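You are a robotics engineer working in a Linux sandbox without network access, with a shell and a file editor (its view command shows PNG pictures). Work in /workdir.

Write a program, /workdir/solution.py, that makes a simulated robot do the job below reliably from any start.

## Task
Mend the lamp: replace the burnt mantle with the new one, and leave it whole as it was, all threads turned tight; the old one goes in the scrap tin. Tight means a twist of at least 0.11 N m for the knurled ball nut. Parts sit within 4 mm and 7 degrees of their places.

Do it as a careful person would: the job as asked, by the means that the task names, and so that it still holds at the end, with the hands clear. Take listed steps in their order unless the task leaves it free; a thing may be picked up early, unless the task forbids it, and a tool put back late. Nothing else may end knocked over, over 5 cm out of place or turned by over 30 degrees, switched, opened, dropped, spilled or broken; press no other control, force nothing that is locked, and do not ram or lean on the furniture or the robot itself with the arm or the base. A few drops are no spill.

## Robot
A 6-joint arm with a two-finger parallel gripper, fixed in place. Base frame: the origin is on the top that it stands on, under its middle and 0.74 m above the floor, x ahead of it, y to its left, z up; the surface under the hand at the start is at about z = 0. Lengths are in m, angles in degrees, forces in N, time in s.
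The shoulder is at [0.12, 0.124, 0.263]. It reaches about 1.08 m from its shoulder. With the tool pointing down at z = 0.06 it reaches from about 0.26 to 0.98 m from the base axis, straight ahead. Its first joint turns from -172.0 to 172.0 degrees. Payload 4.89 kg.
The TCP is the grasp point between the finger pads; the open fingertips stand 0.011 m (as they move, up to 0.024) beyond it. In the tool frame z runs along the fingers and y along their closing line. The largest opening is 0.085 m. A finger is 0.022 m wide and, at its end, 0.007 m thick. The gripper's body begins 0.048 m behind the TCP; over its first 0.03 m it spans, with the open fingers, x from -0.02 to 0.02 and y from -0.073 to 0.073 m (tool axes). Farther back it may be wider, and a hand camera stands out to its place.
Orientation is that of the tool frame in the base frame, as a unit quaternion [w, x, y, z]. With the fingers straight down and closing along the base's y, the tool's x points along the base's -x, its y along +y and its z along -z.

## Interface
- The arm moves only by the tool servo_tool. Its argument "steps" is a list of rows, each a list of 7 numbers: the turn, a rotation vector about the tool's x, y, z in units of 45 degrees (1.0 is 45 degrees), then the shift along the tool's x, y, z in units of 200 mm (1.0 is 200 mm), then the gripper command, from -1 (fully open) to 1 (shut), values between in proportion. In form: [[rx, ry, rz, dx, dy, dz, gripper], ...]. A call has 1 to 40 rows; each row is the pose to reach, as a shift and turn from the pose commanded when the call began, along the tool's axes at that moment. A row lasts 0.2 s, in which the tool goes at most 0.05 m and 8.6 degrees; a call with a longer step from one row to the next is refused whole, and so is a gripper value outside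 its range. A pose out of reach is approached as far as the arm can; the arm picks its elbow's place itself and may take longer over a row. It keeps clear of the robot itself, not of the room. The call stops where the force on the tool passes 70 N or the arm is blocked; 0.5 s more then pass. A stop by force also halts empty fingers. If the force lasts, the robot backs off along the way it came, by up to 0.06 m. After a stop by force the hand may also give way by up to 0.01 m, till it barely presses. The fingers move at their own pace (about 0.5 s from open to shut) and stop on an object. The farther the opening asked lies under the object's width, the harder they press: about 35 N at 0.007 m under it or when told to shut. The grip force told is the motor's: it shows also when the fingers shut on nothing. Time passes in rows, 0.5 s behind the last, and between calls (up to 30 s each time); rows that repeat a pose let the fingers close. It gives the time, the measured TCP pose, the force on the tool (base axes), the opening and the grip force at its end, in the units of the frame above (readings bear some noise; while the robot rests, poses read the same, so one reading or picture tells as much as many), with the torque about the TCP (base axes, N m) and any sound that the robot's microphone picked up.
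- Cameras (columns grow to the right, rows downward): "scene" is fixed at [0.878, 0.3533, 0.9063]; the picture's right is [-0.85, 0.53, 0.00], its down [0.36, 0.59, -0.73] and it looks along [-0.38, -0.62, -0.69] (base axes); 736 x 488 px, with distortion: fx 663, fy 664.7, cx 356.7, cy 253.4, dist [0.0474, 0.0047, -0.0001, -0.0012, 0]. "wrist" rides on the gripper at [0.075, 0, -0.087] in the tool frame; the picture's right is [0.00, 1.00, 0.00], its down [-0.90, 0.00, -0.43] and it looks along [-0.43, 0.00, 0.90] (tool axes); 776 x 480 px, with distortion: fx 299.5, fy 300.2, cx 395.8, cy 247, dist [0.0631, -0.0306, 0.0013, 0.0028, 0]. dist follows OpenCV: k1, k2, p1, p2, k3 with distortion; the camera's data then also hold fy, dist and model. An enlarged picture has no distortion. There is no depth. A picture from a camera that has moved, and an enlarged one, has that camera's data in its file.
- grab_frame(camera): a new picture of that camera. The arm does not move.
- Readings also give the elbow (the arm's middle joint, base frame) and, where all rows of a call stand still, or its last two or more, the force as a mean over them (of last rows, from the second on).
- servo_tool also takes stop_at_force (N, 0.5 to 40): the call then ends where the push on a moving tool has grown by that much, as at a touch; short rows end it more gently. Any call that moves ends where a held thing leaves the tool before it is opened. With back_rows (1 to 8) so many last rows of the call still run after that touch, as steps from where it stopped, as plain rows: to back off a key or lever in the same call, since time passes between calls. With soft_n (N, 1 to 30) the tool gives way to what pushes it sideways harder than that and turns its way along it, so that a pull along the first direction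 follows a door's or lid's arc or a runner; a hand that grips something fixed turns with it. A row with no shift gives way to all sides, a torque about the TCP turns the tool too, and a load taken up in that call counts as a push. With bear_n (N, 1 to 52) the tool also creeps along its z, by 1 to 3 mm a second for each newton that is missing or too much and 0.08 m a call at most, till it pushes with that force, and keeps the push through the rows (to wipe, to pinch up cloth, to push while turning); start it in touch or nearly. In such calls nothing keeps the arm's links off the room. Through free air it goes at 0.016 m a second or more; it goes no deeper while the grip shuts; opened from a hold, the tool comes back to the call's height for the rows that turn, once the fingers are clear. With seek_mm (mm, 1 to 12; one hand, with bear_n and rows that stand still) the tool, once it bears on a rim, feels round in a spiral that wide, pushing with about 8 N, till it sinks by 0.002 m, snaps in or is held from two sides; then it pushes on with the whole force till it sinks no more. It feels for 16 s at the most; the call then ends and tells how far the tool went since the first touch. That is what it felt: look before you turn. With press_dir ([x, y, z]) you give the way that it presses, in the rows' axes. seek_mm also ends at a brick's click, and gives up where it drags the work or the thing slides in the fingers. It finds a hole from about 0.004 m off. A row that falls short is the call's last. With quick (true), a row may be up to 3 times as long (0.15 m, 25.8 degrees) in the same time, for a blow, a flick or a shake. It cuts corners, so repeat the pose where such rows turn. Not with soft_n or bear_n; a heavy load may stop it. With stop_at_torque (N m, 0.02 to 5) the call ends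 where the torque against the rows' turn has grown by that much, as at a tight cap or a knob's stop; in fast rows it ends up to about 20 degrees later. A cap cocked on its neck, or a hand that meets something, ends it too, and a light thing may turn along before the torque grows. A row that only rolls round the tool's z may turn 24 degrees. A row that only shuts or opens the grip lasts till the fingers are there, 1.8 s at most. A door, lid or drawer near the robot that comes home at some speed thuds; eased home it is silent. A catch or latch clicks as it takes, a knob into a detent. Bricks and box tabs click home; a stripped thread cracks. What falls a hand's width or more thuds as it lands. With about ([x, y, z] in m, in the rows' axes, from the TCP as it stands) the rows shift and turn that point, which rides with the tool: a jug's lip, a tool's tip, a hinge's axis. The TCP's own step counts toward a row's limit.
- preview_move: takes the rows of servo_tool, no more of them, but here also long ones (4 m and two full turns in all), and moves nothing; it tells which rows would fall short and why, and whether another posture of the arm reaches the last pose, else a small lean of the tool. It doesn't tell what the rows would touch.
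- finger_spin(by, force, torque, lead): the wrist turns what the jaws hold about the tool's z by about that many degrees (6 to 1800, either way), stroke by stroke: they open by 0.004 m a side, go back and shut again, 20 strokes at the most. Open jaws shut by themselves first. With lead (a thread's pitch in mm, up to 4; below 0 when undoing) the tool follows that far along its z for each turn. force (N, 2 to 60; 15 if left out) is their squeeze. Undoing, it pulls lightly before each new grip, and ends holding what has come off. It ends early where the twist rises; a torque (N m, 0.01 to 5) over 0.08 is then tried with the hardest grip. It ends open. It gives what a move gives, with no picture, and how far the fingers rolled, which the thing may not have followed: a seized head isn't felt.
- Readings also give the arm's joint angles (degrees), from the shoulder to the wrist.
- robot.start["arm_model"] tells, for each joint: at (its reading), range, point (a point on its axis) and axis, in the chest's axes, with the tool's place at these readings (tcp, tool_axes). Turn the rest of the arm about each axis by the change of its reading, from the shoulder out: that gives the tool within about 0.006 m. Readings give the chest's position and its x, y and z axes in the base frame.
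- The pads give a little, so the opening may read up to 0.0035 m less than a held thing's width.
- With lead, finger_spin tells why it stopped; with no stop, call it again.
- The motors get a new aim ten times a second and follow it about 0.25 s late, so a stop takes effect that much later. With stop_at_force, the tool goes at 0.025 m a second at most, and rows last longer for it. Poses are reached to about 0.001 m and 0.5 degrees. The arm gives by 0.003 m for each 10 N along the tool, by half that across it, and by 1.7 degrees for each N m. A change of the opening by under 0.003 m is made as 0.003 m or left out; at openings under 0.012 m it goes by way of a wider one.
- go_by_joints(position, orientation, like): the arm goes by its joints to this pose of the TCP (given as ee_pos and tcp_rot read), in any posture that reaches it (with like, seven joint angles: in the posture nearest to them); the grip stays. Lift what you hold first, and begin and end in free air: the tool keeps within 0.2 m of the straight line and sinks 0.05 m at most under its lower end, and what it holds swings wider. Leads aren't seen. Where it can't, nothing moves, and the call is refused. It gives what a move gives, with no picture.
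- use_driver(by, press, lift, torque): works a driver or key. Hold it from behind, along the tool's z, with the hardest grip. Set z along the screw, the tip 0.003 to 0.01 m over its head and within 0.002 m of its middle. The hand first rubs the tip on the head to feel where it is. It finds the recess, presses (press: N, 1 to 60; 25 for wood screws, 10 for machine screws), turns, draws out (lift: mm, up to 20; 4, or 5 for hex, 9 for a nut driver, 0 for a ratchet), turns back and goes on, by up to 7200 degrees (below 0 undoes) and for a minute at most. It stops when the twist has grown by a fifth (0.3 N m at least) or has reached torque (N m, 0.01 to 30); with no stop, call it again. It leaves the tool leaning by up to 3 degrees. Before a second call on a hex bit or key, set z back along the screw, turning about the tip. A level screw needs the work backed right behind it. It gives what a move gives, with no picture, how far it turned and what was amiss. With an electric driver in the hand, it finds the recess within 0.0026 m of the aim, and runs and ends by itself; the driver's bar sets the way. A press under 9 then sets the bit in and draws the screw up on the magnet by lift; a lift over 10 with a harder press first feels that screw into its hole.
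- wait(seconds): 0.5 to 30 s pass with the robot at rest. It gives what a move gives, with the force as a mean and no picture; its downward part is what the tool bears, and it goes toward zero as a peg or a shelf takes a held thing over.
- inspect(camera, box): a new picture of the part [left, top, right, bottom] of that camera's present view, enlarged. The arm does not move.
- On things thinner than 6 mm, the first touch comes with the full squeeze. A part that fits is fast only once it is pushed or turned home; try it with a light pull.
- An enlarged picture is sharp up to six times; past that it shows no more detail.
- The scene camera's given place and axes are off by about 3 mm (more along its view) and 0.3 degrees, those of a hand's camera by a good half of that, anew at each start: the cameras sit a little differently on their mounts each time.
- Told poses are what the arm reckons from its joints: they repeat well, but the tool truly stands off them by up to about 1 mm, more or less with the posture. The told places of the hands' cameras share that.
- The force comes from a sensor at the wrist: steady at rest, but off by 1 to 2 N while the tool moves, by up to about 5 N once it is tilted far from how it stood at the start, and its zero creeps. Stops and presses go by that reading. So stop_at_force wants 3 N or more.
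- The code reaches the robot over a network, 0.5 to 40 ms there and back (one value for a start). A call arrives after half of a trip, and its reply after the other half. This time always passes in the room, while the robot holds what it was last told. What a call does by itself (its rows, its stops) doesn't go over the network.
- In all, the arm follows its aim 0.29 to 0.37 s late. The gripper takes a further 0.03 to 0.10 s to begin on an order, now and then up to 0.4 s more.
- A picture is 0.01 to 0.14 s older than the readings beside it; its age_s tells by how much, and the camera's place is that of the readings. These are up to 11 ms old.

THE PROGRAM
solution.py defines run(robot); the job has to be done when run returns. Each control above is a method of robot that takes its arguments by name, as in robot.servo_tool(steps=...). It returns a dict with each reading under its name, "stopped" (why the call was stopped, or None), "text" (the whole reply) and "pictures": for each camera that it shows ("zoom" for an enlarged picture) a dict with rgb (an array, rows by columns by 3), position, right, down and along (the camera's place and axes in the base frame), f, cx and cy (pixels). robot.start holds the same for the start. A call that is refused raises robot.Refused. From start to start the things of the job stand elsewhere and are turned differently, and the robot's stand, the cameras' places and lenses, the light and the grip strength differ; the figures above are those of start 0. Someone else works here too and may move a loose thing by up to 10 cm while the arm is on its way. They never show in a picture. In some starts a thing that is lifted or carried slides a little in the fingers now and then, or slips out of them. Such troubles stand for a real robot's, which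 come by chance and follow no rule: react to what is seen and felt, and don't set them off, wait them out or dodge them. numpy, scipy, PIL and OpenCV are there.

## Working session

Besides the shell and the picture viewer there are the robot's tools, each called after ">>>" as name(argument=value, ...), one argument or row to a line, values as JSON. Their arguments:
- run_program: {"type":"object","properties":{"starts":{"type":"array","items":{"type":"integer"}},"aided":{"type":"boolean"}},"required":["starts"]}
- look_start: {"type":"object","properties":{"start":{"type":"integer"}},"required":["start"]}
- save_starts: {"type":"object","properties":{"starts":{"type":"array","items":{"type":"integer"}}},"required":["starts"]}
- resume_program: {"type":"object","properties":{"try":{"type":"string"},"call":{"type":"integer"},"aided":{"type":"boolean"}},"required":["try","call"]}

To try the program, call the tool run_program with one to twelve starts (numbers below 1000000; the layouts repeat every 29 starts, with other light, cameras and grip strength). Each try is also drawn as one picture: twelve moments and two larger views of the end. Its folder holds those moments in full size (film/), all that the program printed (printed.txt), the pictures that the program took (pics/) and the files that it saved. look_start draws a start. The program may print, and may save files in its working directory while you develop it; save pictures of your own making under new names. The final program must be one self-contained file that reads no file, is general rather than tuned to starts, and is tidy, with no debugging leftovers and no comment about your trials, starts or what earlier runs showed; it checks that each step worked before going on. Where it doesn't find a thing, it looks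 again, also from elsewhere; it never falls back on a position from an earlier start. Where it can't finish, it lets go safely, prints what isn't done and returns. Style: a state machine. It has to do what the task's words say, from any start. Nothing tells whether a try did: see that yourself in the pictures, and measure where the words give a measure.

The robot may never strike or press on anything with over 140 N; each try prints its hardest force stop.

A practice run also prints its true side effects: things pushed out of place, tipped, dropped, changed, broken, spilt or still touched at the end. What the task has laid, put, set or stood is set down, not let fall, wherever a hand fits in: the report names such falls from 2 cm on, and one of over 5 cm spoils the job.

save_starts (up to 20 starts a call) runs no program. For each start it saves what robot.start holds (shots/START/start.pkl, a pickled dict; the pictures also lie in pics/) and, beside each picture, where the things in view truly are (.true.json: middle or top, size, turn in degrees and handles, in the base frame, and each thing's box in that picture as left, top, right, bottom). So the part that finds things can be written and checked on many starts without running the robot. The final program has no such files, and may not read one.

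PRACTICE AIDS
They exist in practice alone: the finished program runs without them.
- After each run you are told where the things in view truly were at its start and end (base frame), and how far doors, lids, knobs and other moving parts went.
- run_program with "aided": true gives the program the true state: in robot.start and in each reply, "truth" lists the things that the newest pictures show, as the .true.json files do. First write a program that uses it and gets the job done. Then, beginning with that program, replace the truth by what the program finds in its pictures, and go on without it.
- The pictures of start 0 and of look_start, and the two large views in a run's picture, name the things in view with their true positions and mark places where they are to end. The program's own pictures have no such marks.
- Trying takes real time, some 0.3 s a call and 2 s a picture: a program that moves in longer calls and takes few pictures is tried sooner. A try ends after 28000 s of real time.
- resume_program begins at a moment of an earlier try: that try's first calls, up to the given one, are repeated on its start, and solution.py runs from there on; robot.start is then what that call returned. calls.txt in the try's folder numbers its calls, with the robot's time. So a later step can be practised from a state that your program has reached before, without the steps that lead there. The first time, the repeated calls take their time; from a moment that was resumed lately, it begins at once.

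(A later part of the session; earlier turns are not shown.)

```bash
cd /workdir; cat > lay.py <<'E'
import json,pickle,glob,numpy as np
for i in sorted(int(p.split('/')[1]) for p in glob.glob('shots/*')):
    d=pickle.load(open(f'shots/{i}/start.pkl','rb'))
    T={}
    for c in ['scene','wrist']:
        for t in json.load(open(f'shots/{i}/pics/000_{c}.true.json'))['things']: T[t['name']]=t
    g=lambda n:(T[n].get('centre',T[n].get('top'))[:2]+[T[n]['yaw']] if n in T else None)
    print(i,d['ee_pos'],'lamp',g('camp lamp base'),'new',g('new mantle'),'tin',g('mantle scrap'),'leaf',g('camp lamp leaflet'),'burnt',g('burnt mantle'),[(n,T[n].get('centre'),T[n]['size']) for n in T if n not in ['camp lamp base','new mantle','mantle scrap','camp lamp leaflet','burnt mantle','white mantle','glass globe','lamp hood','rain cover','knurled ball nut']], set(tuple(T[n]['size']) for n in ['camp lamp base','lamp hood'] if n in T))
E
python3 lay.py
```

```text
0 [0.4748, -0.0507, 0.4572] lamp [0.568, -0.301, -167.0] new [0.458, -0.194, 85.0] tin [0.769, -0.292, -180.0] leaf None burnt None [] {(0.144, 0.144, 0.033), (0.132, 0.132, 0.236)}
1 [0.425, -0.2665, 0.4466] lamp [0.505, -0.371, -180.0] new [0.2, -0.255, -68.0] tin [0.687, -0.192, -60.0] leaf None burnt [0.481, -0.371, -180.0] [] {(0.144, 0.144, 0.033), (0.132, 0.132, 0.236)}
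2 [0.472, -0.3705, 0.4652] lamp [0.608, -0.268, -122.0] new [0.3, -0.254, 53.0] tin [0.795, -0.406, 178.0] leaf None burnt [0.595, -0.288, -122.0] [] {(0.144, 0.144, 0.033), (0.132, 0.132, 0.236)}
3 [0.4387, -0.0896, 0.502] lamp [0.544, -0.336, 137.0] new [0.562, -0.126, -42.0] tin [0.703, -0.172, -173.0] leaf None burnt [0.527, -0.319, 137.0] [] {(0.144, 0.144, 0.033), (0.132, 0.132, 0.236)}
4 [0.2731, -0.3789, 0.4838] lamp [0.717, -0.411, 121.0] new [0.443, -0.298, 68.0] tin [0.629, -0.157, 132.0] leaf [0.207, -0.489, -178.0] burnt [0.704, -0.391, 121.0] [] {(0.144, 0.144, 0.033), (0.132, 0.132, 0.236)}
5 [0.2057, -0.5581, 0.4211] lamp [0.583, -0.388, 145.0] new [0.351, -0.433, -125.0] tin None leaf [0.068, -0.597, -168.0] burnt [0.563, -0.375, 145.0] [] {(0.144, 0.144, 0.033), (0.132, 0.132, 0.236)}
6 [0.3254, -0.4461, 0.4294] lamp [0.675, -0.445, 163.0] new [0.534, -0.288, -76.0] tin [0.842, -0.271, -172.0] leaf [0.312, -0.515, -160.0] burnt [0.652, -0.437, 163.0] [] {(0.144, 0.144, 0.033), (0.132, 0.132, 0.236)}
7 [0.5255, 0.1261, 0.4311] lamp [0.557, -0.31, 164.0] new [0.383, -0.36, -51.0] tin [0.793, -0.179, -148.0] leaf None burnt [0.533, -0.304, 164.0] [] {(0.144, 0.144, 0.033), (0.132, 0.132, 0.236)}
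8 [0.2899, -0.4039, 0.464] lamp [0.662, -0.435, -175.0] new [0.47, -0.093, 101.0] tin [0.82, -0.353, 153.0] leaf [0.227, -0.553, 172.0] burnt [0.638, -0.437, -175.0] [] {(0.144, 0.144, 0.033), (0.132, 0.132, 0.236)}
9 [0.283, -0.3679, 0.4798] lamp [0.587, -0.336, -100.0] new [0.388, -0.319, -20.0] tin [0.823, -0.222, 151.0] leaf None burnt [0.583, -0.359, -100.0] [] {(0.144, 0.144, 0.033), (0.132, 0.132, 0.236)}
10 [0.2923, -0.4944, 0.4519] lamp [0.611, -0.265, 163.0] new [0.363, -0.381, -3.0] tin [0.791, -0.352, 143.0] leaf [0.226, -0.554, 168.0] burnt None [] {(0.144, 0.144, 0.033), (0.132, 0.132, 0.236)}
11 [0.4989, -0.0204, 0.4605] lamp [0.56, -0.322, 116.0] new [0.341, -0.15, 167.0] tin [0.79, -0.378, 160.0] leaf None burnt [0.549, -0.3, 116.0] [] {(0.144, 0.144, 0.033), (0.132, 0.132, 0.236)}
12 [0.5039, -0.0158, 0.4803] lamp [0.606, -0.188, -149.0] new [0.611, -0.309, 7.0] tin [0.796, -0.407, 161.0] leaf None burnt None [] {(0.144, 0.144, 0.033), (0.132, 0.132, 0.236)}
13 [0.4045, -0.2636, 0.4581] lamp [0.633, -0.213, 139.0] new [0.451, -0.322, -138.0] tin [0.817, -0.3, 152.0] leaf None burnt [0.614, -0.197, 139.0] [] {(0.144, 0.144, 0.033), (0.132, 0.132, 0.236)}
14 [0.4074, -0.3607, 0.4767] lamp [0.567, -0.184, -73.0] new [0.543, -0.559, 3.0] tin [0.418, -0.254, -51.0] leaf None burnt [0.574, -0.207, -73.0] [] {(0.144, 0.144, 0.033), (0.132, 0.132, 0.236)}
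15 [0.4513, -0.3326, 0.4535] lamp [0.512, -0.257, 135.0] new [0.299, -0.216, 150.0] tin [0.704, -0.227, 144.0] leaf None burnt [0.495, -0.24, 135.0] [] {(0.144, 0.144, 0.033), (0.132, 0.132, 0.236)}
16 [0.3303, -0.284, 0.4817] lamp [0.593, -0.232, -177.0] new [0.749, -0.092, -46.0] tin [0.811, -0.233, 152.0] leaf [0.216, -0.39, 173.0] burnt [0.569, -0.233, -177.0] [] {(0.144, 0.144, 0.033), (0.132, 0.132, 0.236)}
17 [0.4475, 0.1397, 0.4796] lamp [0.602, -0.307, 126.0] new [0.396, -0.352, 125.0] tin [0.863, -0.386, 150.0] leaf None burnt [0.587, -0.287, 126.0] [] {(0.144, 0.144, 0.033), (0.132, 0.132, 0.236)}
18 [0.3879, -0.3696, 0.5037] lamp [0.643, -0.148, -157.0] new [0.301, -0.195, 157.0] tin [0.812, -0.353, 161.0] leaf None burnt [0.621, -0.158, -157.0] [] {(0.144, 0.144, 0.033), (0.132, 0.132, 0.236)}
19 [0.3669, 0.2453, 0.5049] lamp [0.678, -0.152, 136.0] new [0.456, -0.089, -113.0] tin [0.882, -0.134, -147.0] leaf None burnt [0.66, -0.135, 136.0] [] {(0.144, 0.144, 0.033), (0.132, 0.132, 0.236)}
```

View /tmp/m_scene1.png

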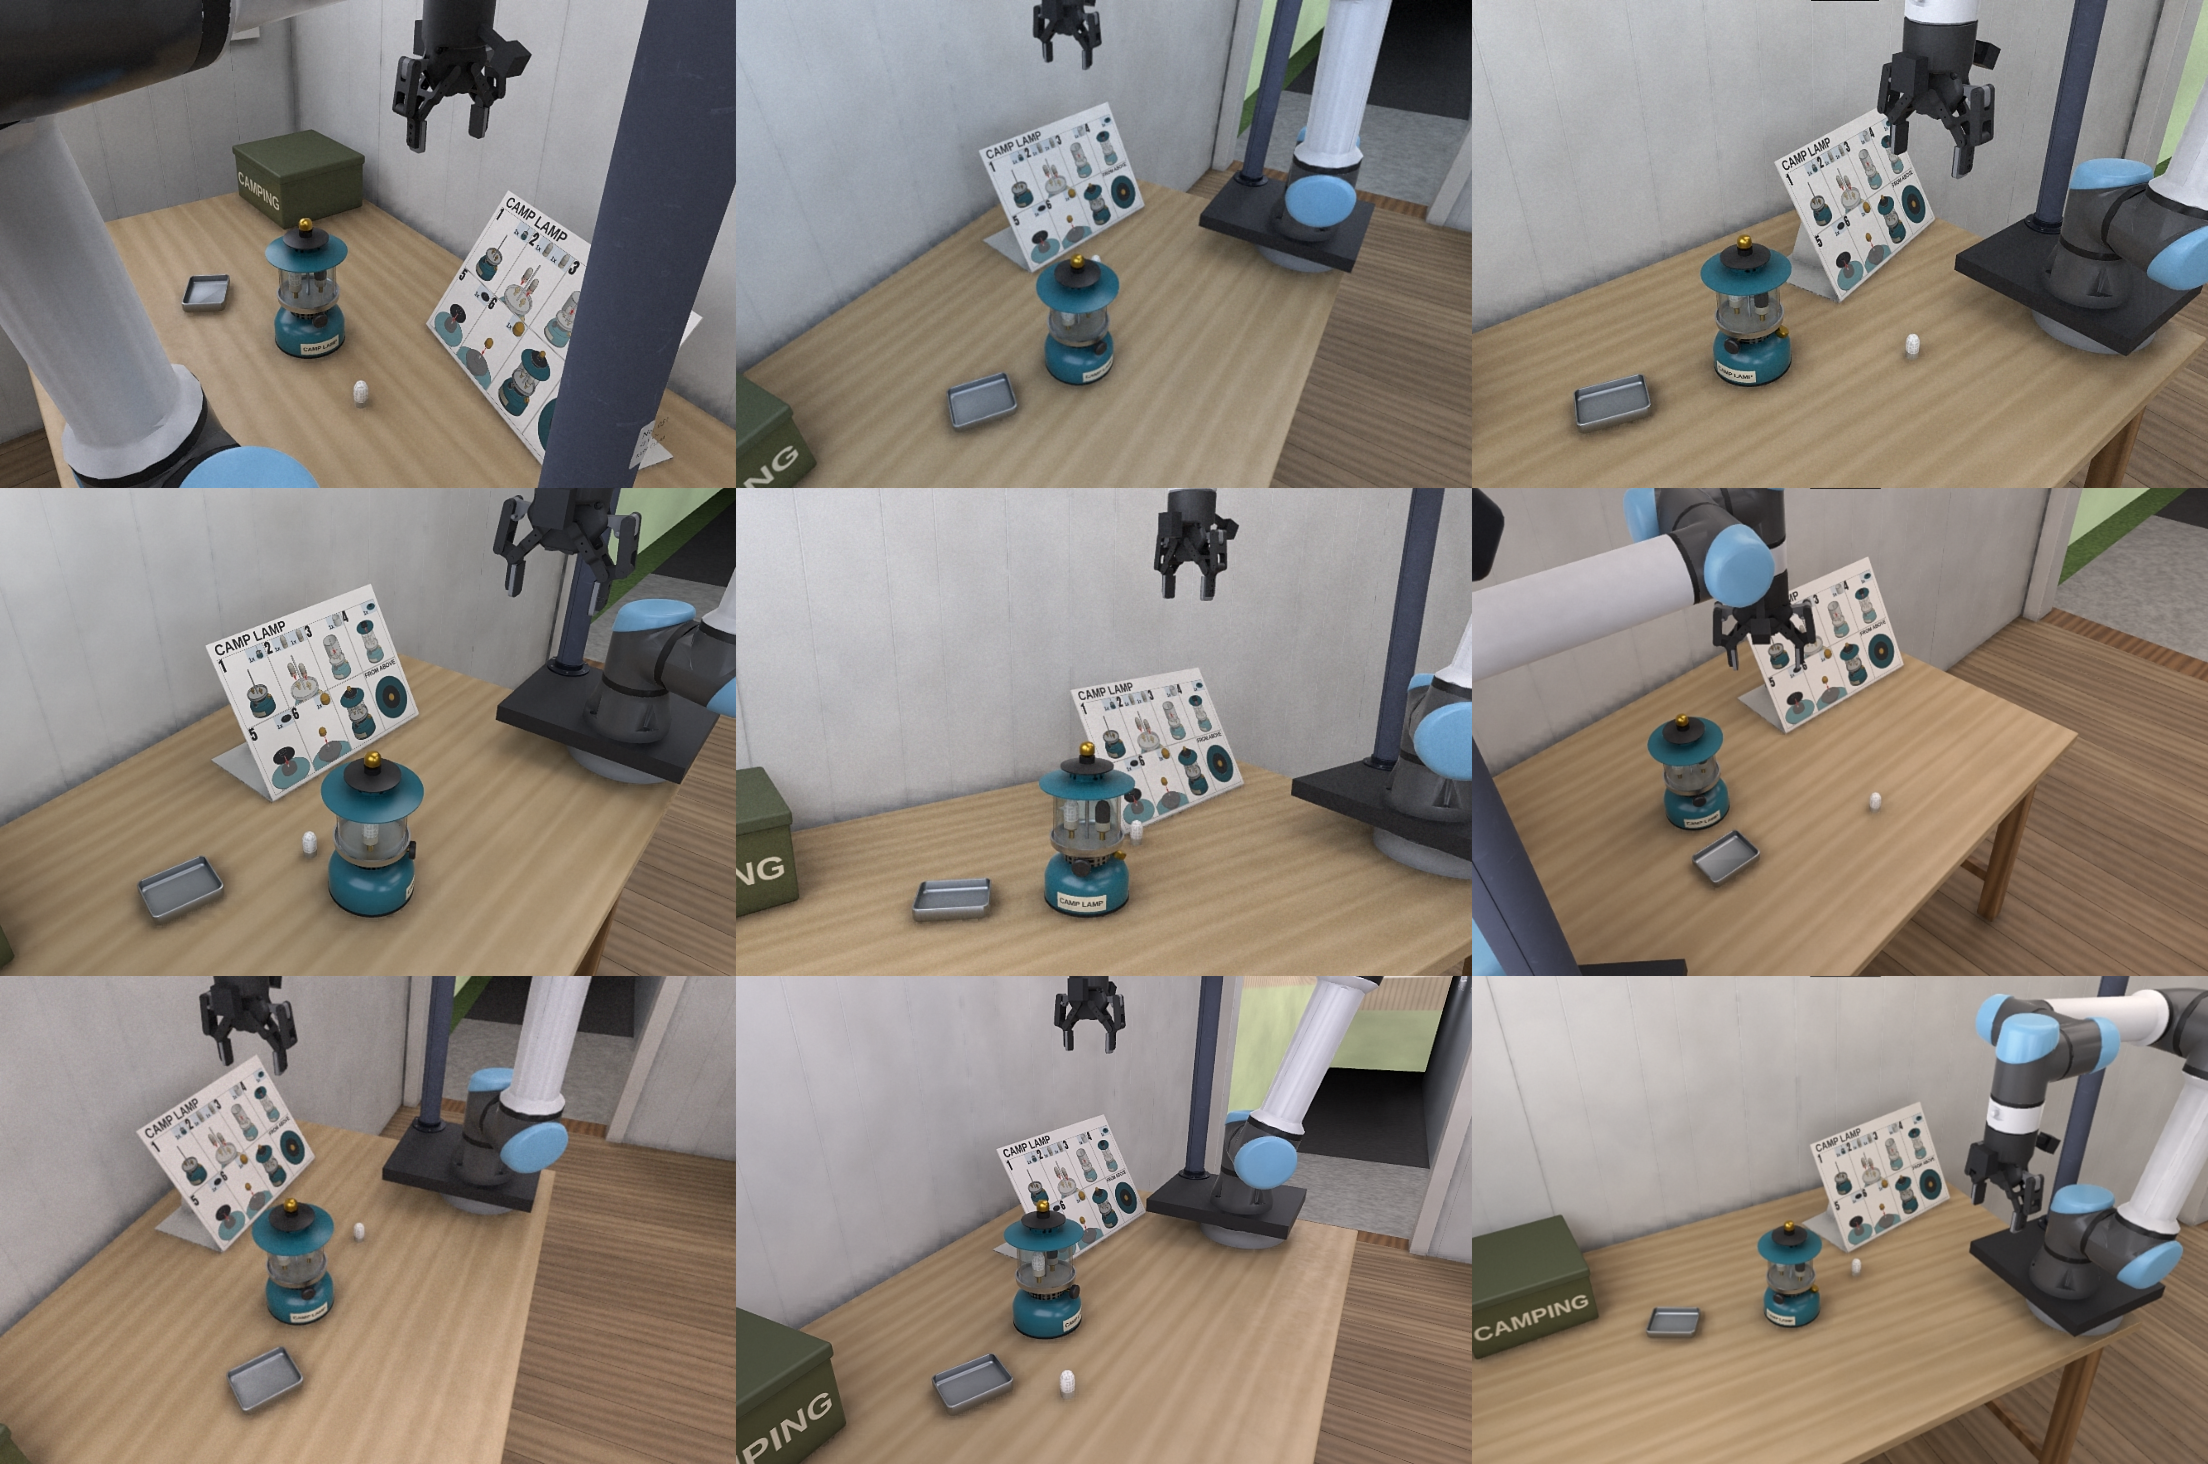

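>>> save_starts(
  starts=[20,21,22,23,24,25,26,27,28],
)

```text
shots/20: start.pkl, pics/000_scene.true.json, pics/000_wrist.true.json
shots/21: start.pkl, pics/000_scene.true.json, pics/000_wrist.true.json
shots/22: start.pkl, pics/000_scene.true.json, pics/000_wrist.true.json
shots/23: start.pkl, pics/000_scene.true.json, pics/000_wrist.true.json
shots/24: start.pkl, pics/000_scene.true.json, pics/000_wrist.true.json
shots/25: start.pkl, pics/000_scene.true.json, pics/000_wrist.true.json
shots/26: start.pkl, pics/000_scene.true.json, pics/000_wrist.true.json
shots/27: start.pkl, pics/000_scene.true.json, pics/000_wrist.true.json
shots/28: start.pkl, pics/000_scene.true.json, pics/000_wrist.true.json
```

```bash
cd /workdir; cat > base.py <<'E'
import numpy as np, cv2
from scipy.spatial.transform import Rotation as Rot

def quat_R(q): return Rot.from_quat([q[1],q[2],q[3],q[0]]).as_matrix()
def down(yaw=0.0):
    return Rot.from_euler('z',yaw,degrees=True).as_matrix()@np.diag([-1.,1,-1])
def gcmd(w): return float(np.clip(1-2*w/0.085,-1,1))
class Arm:
    def __init__(s,robot):
        s.r=robot; s.last=robot.start
        s.p=np.array(s.last['ee_pos'],float); s.R=quat_R(s.last['tcp_rot']); s.g=-1.0
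        s.truth={}; s.note(s.last)
    def note(s,r):
        s.last=r
        t=r.get('truth')
        if t:
            if isinstance(t,dict): t=t.get('things',t)
            for x in t: s.truth[x['name']]=x
        return r
    def sync(s):
        s.p=np.array(s.last['ee_pos'],float); s.R=quat_R(s.last['tcp_rot'])
    def move(s,p=None,R=None,g=None,step=0.04,ang=8.0,hold=0,show=False,**kw):
        p=s.p if p is None else np.array(p,float); R=s.R if R is None else R
        if g is not None: s.g=g
        while True:
            d=s.R.T@(p-s.p); rv=Rot.from_matrix(s.R.T@R).as_rotvec()
            n=max(1,int(np.ceil(max(np.linalg.norm(d)/step,np.degrees(np.linalg.norm(rv))/ang))))
            m=min(n,40-hold)
            rows=[[*(np.degrees(rv)/45*k/n),*(d/0.2*k/n),s.g] for k in range(1,m+1)]
            if m==n: rows+= [rows[-1]]*hold
            r=s.note(s.r.servo_tool(steps=[[float(v) for v in x] for x in rows],**kw))
            if r['stopped'] or show: print('>>',r['text'].replace('\n',' | '))
            if r['stopped']:
                s.sync(); return r
            s.p=s.p+s.R@d*m/n; s.R=s.R@Rot.from_rotvec(rv*m/n).as_matrix()
            if m==n: return r
    def pic(s,cam='wrist'): return s.note(s.r.grab_frame(camera=cam))['pictures'][cam]
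    def zoom(s,box,cam='wrist'): return s.note(s.r.inspect(camera=cam,box=[int(b) for b in box]))['pictures']['zoom']
def proj(c,P):
    d=np.array(P,float)-c['position']; z=d@c['along']
    return np.array([c['cx']+c['f']*(d@c['right'])/z, c['cy']+c.get('fy',c['f'])*(d@c['down'])/z])
CAM_P=np.array([0.075,0,-0.087]); CAM_A=np.array([-0.4315,0,0.9021])
def look_pose(target,dist,az,elev):
    # camera looks at target along azimuth az, pitched down by elev
    tilt=(90-elev)-25.56
    R=Rot.from_euler('z',az,degrees=True).as_matrix()@Rot.from_euler('y',-tilt,degrees=True).as_matrix()@np.diag([-1.,1,-1])
    cam=np.array(target)-dist*(R@CAM_A)
    return cam-R@CAM_P,R
def zoom_at(a,P,half,cam='wrist',c=None):
    c=c or a.pic(cam); u,v=proj(c,P)
    h,w=c['rgb'].shape[:2]; hw=half*w/h
    return a.zoom([max(0,u-hw),max(0,v-half),min(w,u+hw),min(h,v+half)],cam)
E
cat > e1.py <<'E'
def run(robot):
    a=Arm(robot)
    print(robot.start.get('truth'))
    L=np.array(a.truth['camp lamp base']['centre']); L[2]=0
    r=robot.inspect(camera='scene',box=[270,30,490,260]); print(r['text'], r.keys(), {k:(v if k!='rgb' else v.shape) for k,v in r['pictures']['zoom'].items()})
    r=a.move([0.40,-0.15,0.42],show=True); print(r.keys(), r['pictures'].keys())
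    p,R=look_pose(L+[0,0,0.2],0.30,-30,30); print(p)
    a.move(p,R,show=True)
    zoom_at(a,L+[0,0,0.14],150)
    zoom_at(a,L+[0,0,0.22],50)
    p,R=look_pose(L+[0,0,0.18],0.33,-60,12); print(p)
    a.move(p,R,show=True)
    zoom_at(a,L+[0,0,0.14],150)
    zoom_at(a,L+[0,0,0.22],50)
    zoom_at(a,L+[0,0,0.14],50)
    N=np.array(a.truth['new mantle']['centre'])
    a.move(a.p+[0,0,0.2])
    p,R=look_pose(N,0.20,-10,40); print(p)
    a.move(p,R,show=True)
    zoom_at(a,N,50)
    a.move(a.p+[0,0,0.2])
    p,R=look_pose([0.25,-0.52,0.13],0.33,-90,45); print(p)
    a.move(p,R,show=True)
    a.pic()
    a.zoom([150,50,400,250]); a.zoom([380,50,630,250]); a.zoom([150,200,400,400]); a.zoom([380,200,630,400])
E
cat base.py e1.py > solution.py; python3 lay.py | tail -9
```

```text
20 [0.4783, -0.149, 0.4229] lamp [0.501, -0.319, -177.0] new [0.432, -0.115, -155.0] tin [0.645, -0.266, 88.0] leaf None burnt [0.477, -0.32, -177.0] [] {(0.144, 0.144, 0.033), (0.132, 0.132, 0.236)}
21 [0.311, 0.3591, 0.4992] lamp [0.334, 0.719, -100.0] new [0.222, 0.53, -46.0] tin [0.105, 0.747, -71.0] leaf None burnt [0.33, 0.696, -100.0] [] {(0.144, 0.144, 0.033), (0.132, 0.132, 0.236)}
22 [0.4292, 0.1675, 0.4992] lamp [0.648, -0.224, -117.0] new [0.444, -0.263, -30.0] tin [0.894, -0.277, -154.0] leaf None burnt [0.637, -0.245, -117.0] [] {(0.144, 0.144, 0.033), (0.132, 0.132, 0.236)}
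23 [0.4313, -0.3283, 0.4437] lamp [0.533, -0.355, -135.0] new [0.38, -0.292, 22.0] tin [0.79, -0.316, -175.0] leaf None burnt [0.516, -0.372, -135.0] [] {(0.144, 0.144, 0.033), (0.132, 0.132, 0.236)}
24 [0.4816, -0.2867, 0.4916] lamp [0.683, -0.394, 169.0] new [0.529, -0.307, -52.0] tin [0.832, -0.178, 159.0] leaf None burnt [0.659, -0.389, 169.0] [] {(0.144, 0.144, 0.033), (0.132, 0.132, 0.236)}
25 [0.4299, -0.0731, 0.494] lamp [0.556, -0.023, -159.0] new [0.683, -0.108, -161.0] tin [0.812, -0.291, -156.0] leaf None burnt None [] {(0.144, 0.144, 0.033), (0.132, 0.132, 0.236)}
26 [0.1265, -0.546, 0.4775] lamp [0.384, -0.378, -153.0] new [0.33, -0.198, 71.0] tin [0.572, -0.259, 56.0] leaf [0.03, -0.532, 179.0] burnt [0.362, -0.389, -153.0] [] {(0.144, 0.144, 0.033), (0.132, 0.132, 0.236)}
27 [0.6026, 0.1454, 0.4592] lamp [0.627, -0.136, -175.0] new [0.551, -0.317, -159.0] tin [0.806, -0.298, 167.0] leaf None burnt None [] {(0.144, 0.144, 0.033), (0.132, 0.132, 0.236)}
28 [0.2087, -0.5092, 0.477] lamp [0.559, -0.289, -130.0] new [0.503, -0.451, 52.0] tin [0.784, -0.249, 158.0] leaf [0.209, -0.623, 169.0] burnt [0.543, -0.308, -130.0] [] {(0.144, 0.144, 0.033), (0.132, 0.132, 0.236)}
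```

>>> run_program(
  starts=[0],
  aided=true,
)

```text
start 0: the program ran to its end; ended at 15 s after 25 calls; force stops 0; side effects: none; picture: runs/003_start0/film.png
truly, at the start (base frame, m): camp lamp base middle [0.568, -0.301, 0.118], turned -167.0 degrees; white mantle middle [0.592, -0.295, 0.139], turned -167.0 degrees; new mantle middle [0.458, -0.194, 0.023], turned 85.0 degrees; glass globe middle [0.568, -0.301, 0.143], turned -167.0 degrees; lamp hood middle [0.568, -0.301, 0.198], turned -167.0 degrees; rain cover middle [0.568, -0.301, 0.222], turned -167.0 degrees; knurled ball nut middle [0.568, -0.301, 0.242], turned -167.0 degrees; mantle scrap top [0.769, -0.292, 0.004], turned -180.0 degrees
truly, at the end (base frame, m): camp lamp base middle [0.568, -0.301, 0.118], turned -167.0 degrees; white mantle middle [0.592, -0.295, 0.139], turned -167.0 degrees; new mantle middle [0.458, -0.194, 0.023], turned 85.0 degrees; glass globe middle [0.568, -0.301, 0.143], turned -167.0 degrees; lamp hood middle [0.568, -0.301, 0.198], turned -167.0 degrees; rain cover middle [0.568, -0.301, 0.222], turned -167.0 degrees; knurled ball nut middle [0.568, -0.301, 0.242], turned -167.0 degrees; burnt mantle middle [0.545, -0.306, 0.139], turned -167.0 degrees; mantle scrap top [0.769, -0.292, 0.004], turned -180.0 degrees; camp lamp leaflet middle [0.23, -0.587, 0.133], turned -170.0 degrees
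01] | width: 0.0851 | grip_force: 0.1 | joint angles: [-45.1, -20.1, 0.0, 110.2, 90.1, 89.8, -45.2] | elbow: [-0.0381, 0.108, 0.6622] | joints allow a turn about the tool's z of: [220.0, -130.0] | chest position: [0.0, -0.0, 0.2631] | chest axes: [[1.0, 0.0, 0.0], [0.0, 1.0, 0.0], [0.0, 0.0, 1.0]]
dict_keys(['stopped', 'text', 'time_s', 'ee_pos', 'tcp_rot', 'contact_force', 'torque', 'width', 'grip_force', 'joint angles', 'elbow', "joints allow a turn about the tool's z of", 'chest position', 'chest axes', 'truth', 'pictures']) dict_keys([])
[ 0.43917302 -0.22662171  0.32064932]
>> time_s: 3.5 | ee_pos: [0.4391, -0.2267, 0.3204] | tcp_rot: [0.286, 0.247, 0.923, -0.075] | contact_force: [0.8, -0.7, 0.6] | torque: [0.09, 0.15, 0.04] | width: 0.0851 | grip_force: 0.1 | joint angles: [-57.5, -21.3, 0.0, 140.4, 150.3, 74.7, -23.2] | elbow: [-0.0171, 0.1339, 0.659] | joints allow a turn about the tool's z of: [190.0, -150.0] | chest position: [0.0, -0.0, 0.2631] | chest axes: [[1.0, 0.0, 0.0], [0.0, 1.0, 0.0], [0.0, 0.0, 1.0]]
[ 0.46394848 -0.12077749  0.25501169]
>> time_s: 5.3 | ee_pos: [0.4634, -0.1201, 0.2553] | tcp_rot: [0.385, 0.45, 0.776, -0.219] | contact_force: [-0.2, -1.3, 1.4] | torque: [0.25, 0.1, 0.1] | width: 0.0851 | grip_force: 0.1 | joint angles: [-17.0, 5.1, 0.0, 149.2, 198.2, 122.7, 29.8] | elbow: [0.0981, -0.004, 0.6859] | joints allow a turn about the tool's z of: [140.0, -200.0] | chest position: [0.0, -0.0, 0.2631] | chest axes: [[1.0, 0.0, 0.0], [0.0, 1.0, 0.0], [0.0, 0.0, 1.0]]
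[ 0.40980443 -0.18550182  0.10337384]
>> time_s: 10.2 | ee_pos: [0.4093, -0.1852, 0.1028] | tcp_rot: [0.211, 0.085, 0.974, -0.018] | contact_force: [0.5, -1.0, 0.2] | torque: [0.13, 0.07, 0.1] | width: 0.0851 | grip_force: 0.0 | joint angles: [-60.2, 12.3, 0.0, 155.4, 183.9, 71.4, -47.6] | elbow: [0.111, -0.075, 0.678] | joints allow a turn about the tool's z of: [220.0, -120.0] | chest position: [0.0, -0.0, 0.2631] | chest axes: [[1.0, -0.0001, 0.0], [0.0001, 1.0, 0.0], [0.0, 0.0, 1.0]]
[ 0.25       -0.3863244   0.30625113]
>> time_s: 15.1 | ee_pos: [0.2495, -0.386, 0.3058] | tcp_rot: [0.12, 0.698, 0.696, -0.118] | contact_force: [-0.2, 0.0, 0.0] | torque: [0.02, 0.02, 0.0] | width: 0.0851 | grip_force: 0.0 | joint angles: [-80.2, -15.5, 0.0, 131.4, 135.0, 93.2, 9.5] | elbow: [0.0481, 0.1128, 0.6729] | joints allow a turn about the tool's z of: [160.0, -180.0] | chest position: [0.0, -0.0, 0.2631] | chest axes: [[1.0, 0.0, 0.0], [0.0, 1.0, 0.0], [0.0, 0.0, 1.0]]
```

```bash
cd /workdir; python3 -c "
from PIL import Image
ims=[Image.open(f'shots/{i}/pics/000_{cam}.png') for i in [14,21,25,26] for cam in ['scene','wrist']]
W=776;H=488
o=Image.new('RGB',(W*2,H*4))
for k,i in enumerate(ims): o.paste(i,((k%2)*W,(k//2)*H))
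o.save('/tmp/m.png')
"
```

```text
(no output)
```

View /tmp/m.png

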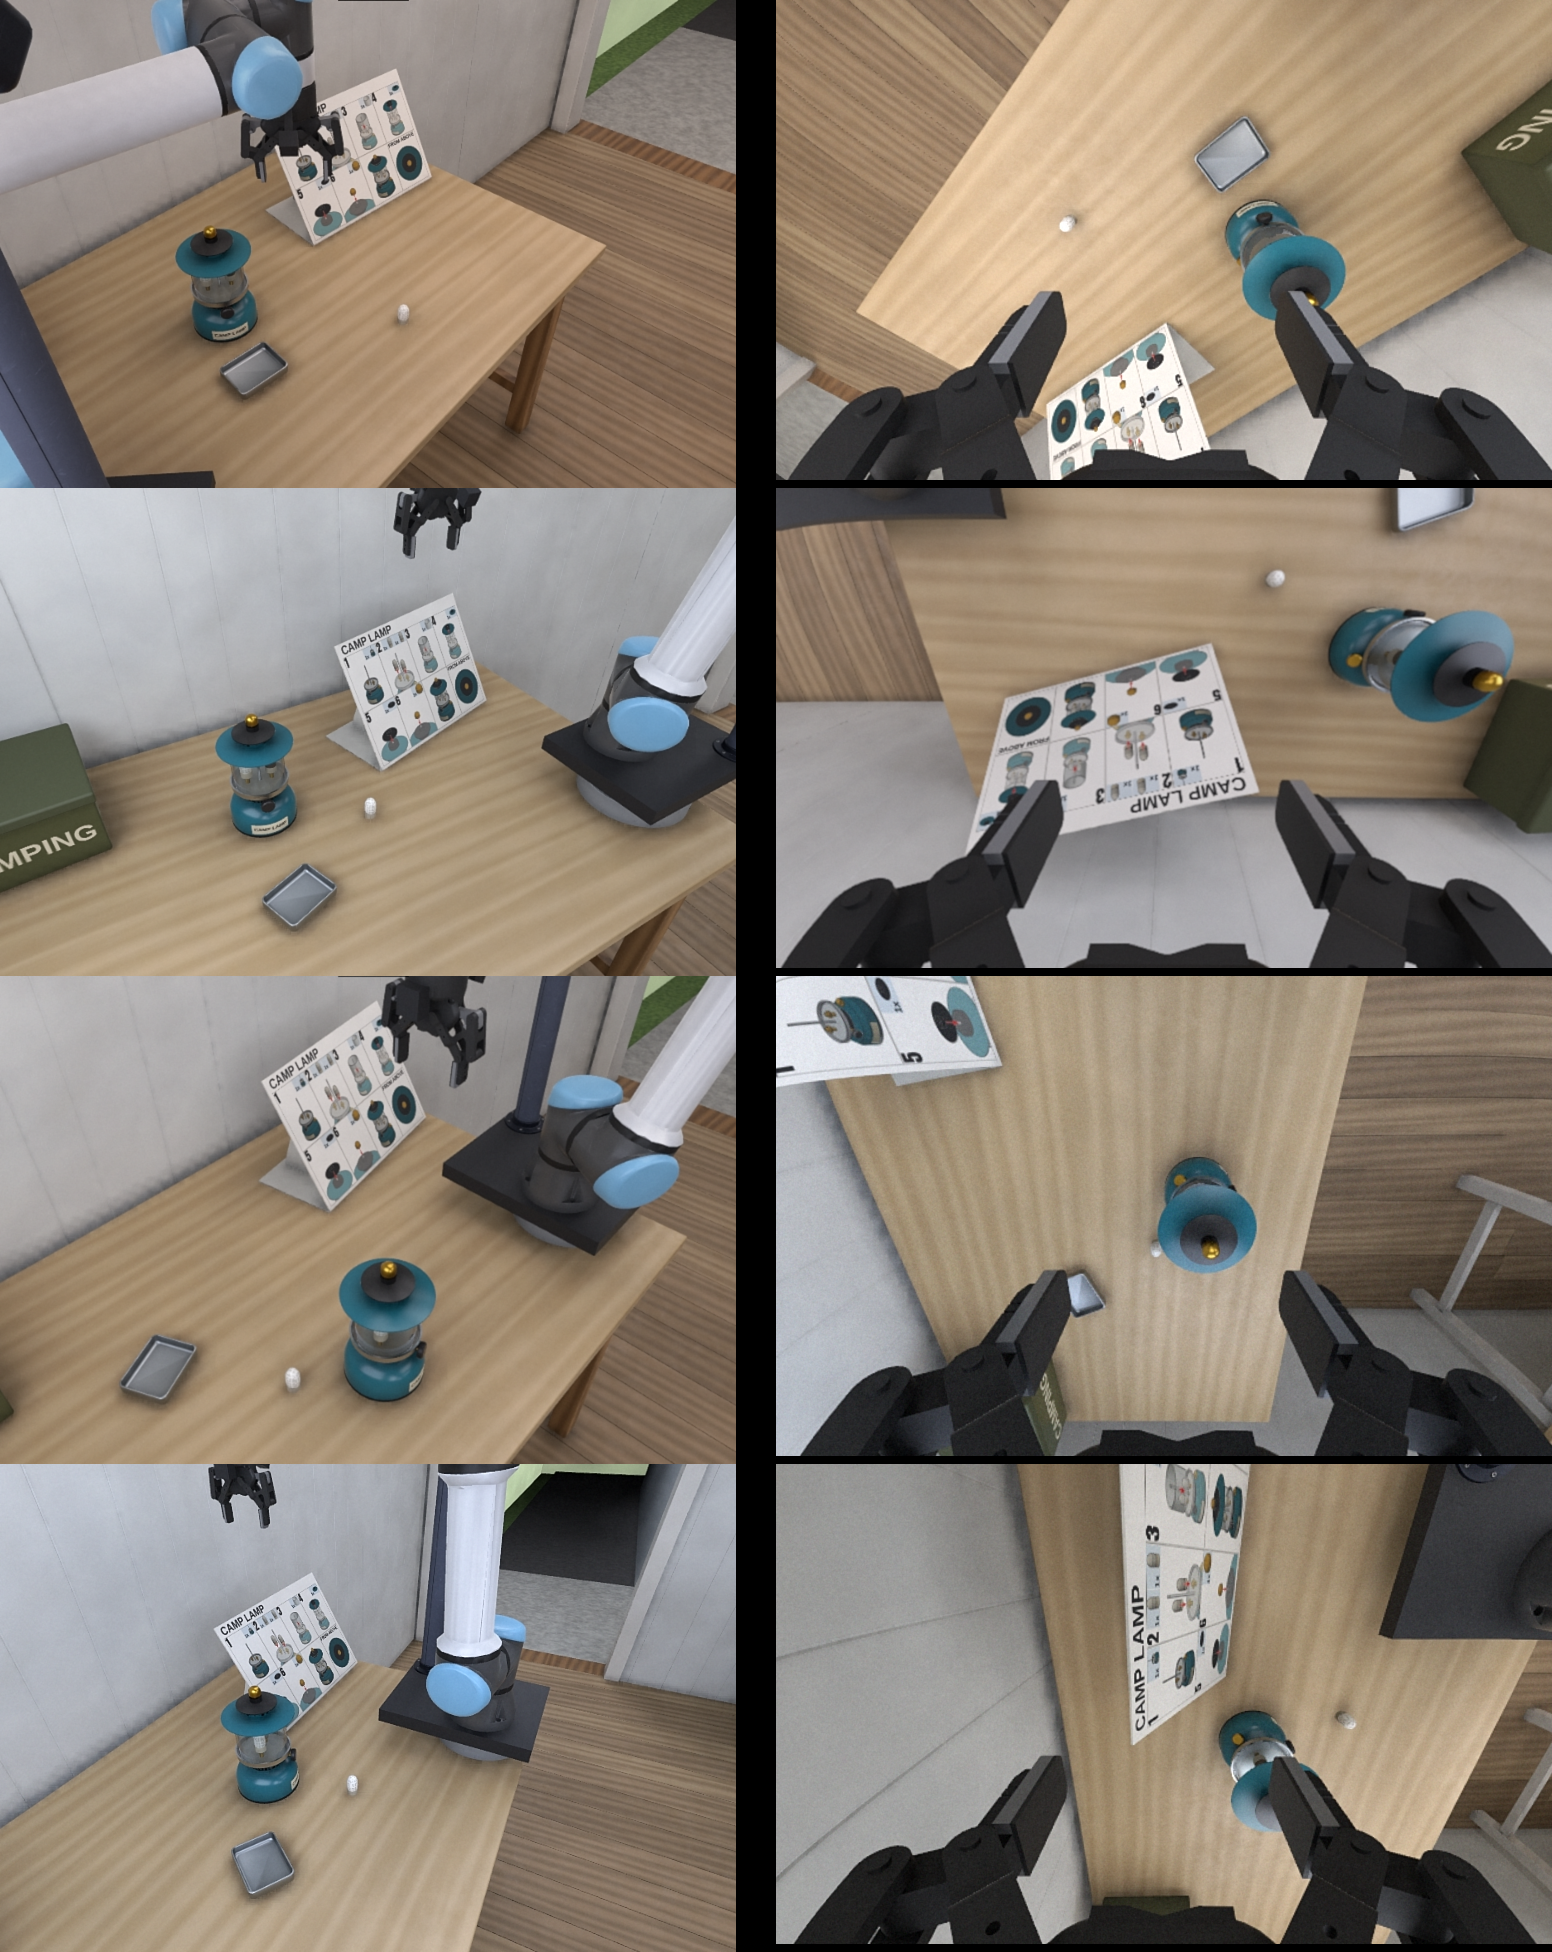

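```bash
cd /workdir; ls runs/003_start0 runs/003_start0/pics; head -c 3000 runs/003_start0/printed.txt; cat runs/003_start0/calls.txt | cut -c1-150
cat > mont.py <<'E'
import sys
from PIL import Image, ImageDraw
out=sys.argv[1]; cols=int(sys.argv[2]); w=int(sys.argv[3]); fs=sys.argv[4:]
ims=[Image.open(f).convert('RGB') for f in fs]
ims=[i.resize((w,int(i.size[1]*w/i.size[0])),Image.LANCZOS) for i in ims]
H=max(i.size[1] for i in ims)
o=Image.new('RGB',(w*cols,H*((len(ims)+cols-1)//cols)))
for k,i in enumerate(ims):
    ImageDraw.Draw(i).text((3,3),fs[k].replace('runs/','').replace('pics/',''),fill=(255,255,0))
    o.paste(i,((k%cols)*w,(k//cols)*H))
o.save(out)
E
python3 -c "
from PIL import Image; import glob
for f in sorted(glob.glob('runs/003_start0/pics/*.png')): print(f,Image.open(f).size)"
```

```text
runs/003_start0:
calls.txt
film
film.png
pics
printed.txt
solution.py

runs/003_start0/pics:
000_scene.json
000_scene.png
000_wrist.json
000_wrist.png
001_zoom.json
001_zoom.png
004_wrist.json
004_wrist.png
005_zoom.json
005_zoom.png
006_wrist.json
006_wrist.png
007_zoom.json
007_zoom.png
010_wrist.json
010_wrist.png
011_zoom.json
011_zoom.png
012_wrist.json
012_wrist.png
013_zoom.json
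013_zoom.png
014_wrist.json
014_wrist.png
015_zoom.json
015_zoom.png
018_wrist.json
018_wrist.png
019_zoom.json
019_zoom.png
023_wrist.json
023_wrist.png
024_zoom.json
024_zoom.png
025_zoom.json
025_zoom.png
026_zoom.json
026_zoom.png
027_zoom.json
027_zoom.png
[{'name': 'camp lamp base', 'centre': [0.568, -0.301, 0.118], 'size': [0.132, 0.132, 0.236], 'yaw': -167.0, 'tilt': 0, 'foot_top_z': [0.0, 0.236]}, {'name': 'white mantle', 'centre': [0.592, -0.295, 0.139], 'size': [0.023, 0.023, 0.045], 'yaw': -167.0, 'tilt': 0, 'foot_top_z': [0.116, 0.161]}, {'name': 'new mantle', 'centre': [0.458, -0.194, 0.023], 'size': [0.023, 0.023, 0.045], 'yaw': 85.0, 'tilt': 0, 'foot_top_z': [0.0, 0.045]}, {'name': 'glass globe', 'centre': [0.568, -0.301, 0.143], 'size': [0.102, 0.102, 0.09], 'yaw': -167.0, 'tilt': 0, 'foot_top_z': [0.098, 0.188]}, {'name': 'lamp hood', 'centre': [0.568, -0.301, 0.198], 'size': [0.144, 0.144, 0.033], 'yaw': -167.0, 'tilt': 0, 'foot_top_z': [0.181, 0.214]}, {'name': 'rain cover', 'centre': [0.568, -0.301, 0.222], 'size': [0.08, 0.076, 0.016], 'yaw': -167.0, 'tilt': 0, 'foot_top_z': [0.214, 0.231]}, {'name': 'knurled ball nut', 'centre': [0.568, -0.301, 0.242], 'size': [0.023, 0.023, 0.021], 'yaw': -167.0, 'tilt': 0, 'foot_top_z': [0.231, 0.252]}, {'name': 'mantle scrap', 'top': [0.769, -0.292, 0.004], 'size': [0.104, 0.079], 'yaw': -180.0}]
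2.13 times; it has an f, cx and cy of its own dict_keys(['stopped', 'text', '2.13 times; it has an f, cx and cy of its own', 'truth', 'pictures']) {'position': array([0.878 , 0.3533, 0.9063]), 'right': array([-0.8507,  0.5256,  0.    ]), 'down': array([ 0.3619,  0.5858, -0.7252]), 'along': array([-0.3812, -0.6169, -0.6885]), 'f': 1412.8, 'cx': 318.3, 'cy': 472.2, 'age_s': 0.098, 'rgb': (486, 736, 3)}
>> time_s: 1.6 | ee_pos: [0.3997, -0.15, 0.4196] | tcp_rot: [0.001, -0.001, 1.0, 0.001] | contact_force: [0.0, 0.2, -0.2] | torque: [-0.02, 0.02, 0.01] | width: 0.0851 | grip_force: 0.1 | joint angles: [-45.1, -20.1, 0.0, 110.2, 90.1, 89.8, -45.2] | elbow: [-0.0381, 0.108, 0.6622] | joints allow a turn about the tool's z of: [220.0, -130.0] | chest position: [0.0, -0.0, 0.2631] | chest axes: [[1.0, 0.0, 0.0], [0.0, 1.0, 0.0], [0.0, 0.0, 1.0]]
dict_keys(['stopped', 'text', 'time_s', 'ee_pos', 'tcp_rot', 'contact_force', 'torque', 'width', 'grip_force', 'joint angles', 'elbow', "joints allow a turn about the tool's z of", 'chest position', 'chest axes', 'truth', 'pictures']) dict_keys([])
[ 0.43917302 -0.22662171  0.32064932]
>> time_s: 3.5 | ee_pos: [0.4391, -0.2267, 0.3204] | tcp_rot: [0.286, 0.247, 0.923, -0.075] | contact_force: [0.8, -0.7, 0.6] | torque: [0.09, 0.15, 0.04] | width: 0.0851 | grip_force: 0.1 | joint angles: [-57.5, -21.3, 0.0, 140.4, 150.3, 74.7, -23.2] | elbow: [-0.0171, 0.1339, 0.659] | joints allow a turn about the tool's z of: [190.0, -150.0] | chest position: [0.0, -0.0, 0.2631] | chest axes: [[1.0, 0.0, 0.0], [0.0, 1.0, 0.0], [0.0, 0.0, 1.0]]
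[ 0.46394848 -0.12077749  0.25501169]
>> time_s: 5.3 | ee_pos: [0.4634, -0.1201, 0.2553] | tcp_rot: [0.385, 0.45, 0.776, -0.219] | contact_force: [-0.2, -1.3, 1.4] | torque: [0.25, 0.1, 0.1] | width: 0.0851 | grip_force: 0.1 | joint angles: [-17.0, 5.1, 0.0, 149.2, 198.2, 122.7, 29.8] | elbow: 1 0.1 s inspect
2 1.6 s servo_tool
3 3.5 s servo_tool
4 3.5 s grab_frame
5 3.5 s inspect
6 3.6 s grab_frame
7 3.6 s inspect
8 5.3 s servo_tool
9 5.4 s grab_frame
10 5.4 s inspect
11 5.5 s grab_frame
12 5.5 s inspect
13 5.6 s grab_frame
14 5.7 s inspect
15 7.6 s servo_tool
16 10.2 s servo_tool
17 10.3 s grab_frame
18 10.3 s inspect
19 12.2 s servo_tool
20 15.1 s servo_tool
21 15.1 s grab_frame
22 15.2 s inspect
23 15.2 s inspect
24 15.3 s inspect
25 15.4 s inspect
runs/003_start0/pics/000_scene.png (736, 488)
runs/003_start0/pics/000_wrist.png (776, 480)
runs/003_start0/pics/001_zoom.png (736, 486)
runs/003_start0/pics/004_wrist.png (776, 480)
runs/003_start0/pics/005_zoom.png (776, 481)
runs/003_start0/pics/006_wrist.png (776, 480)
runs/003_start0/pics/007_zoom.png (776, 481)
runs/003_start0/pics/010_wrist.png (776, 480)
runs/003_start0/pics/011_zoom.png (776, 481)
runs/003_start0/pics/012_wrist.png (776, 480)
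runs/003_start0/pics/013_zoom.png (776, 481)
runs/003_start0/pics/014_wrist.png (776, 480)
runs/003_start0/pics/015_zoom.png (776, 481)
runs/003_start0/pics/018_wrist.png (776, 480)
runs/003_start0/pics/019_zoom.png (776, 481)
runs/003_start0/pics/023_wrist.png (776, 480)
runs/003_start0/pics/024_zoom.png (776, 481)
runs/003_start0/pics/025_zoom.png (776, 481)
runs/003_start0/pics/026_zoom.png (776, 481)
runs/003_start0/pics/027_zoom.png (776, 481)
```

```bash
cd /workdir/runs/003_start0/pics; python3 ../../../mont.py /tmp/m.png 2 776 005_zoom.png 007_zoom.png 011_zoom.png 013_zoom.png 015_zoom.png 019_zoom.png;  python3 ../../../mont.py /tmp/m2.png 2 776 024_zoom.png 025_zoom.png 026_zoom.png 027_zoom.png
```

```text
(no output)
```

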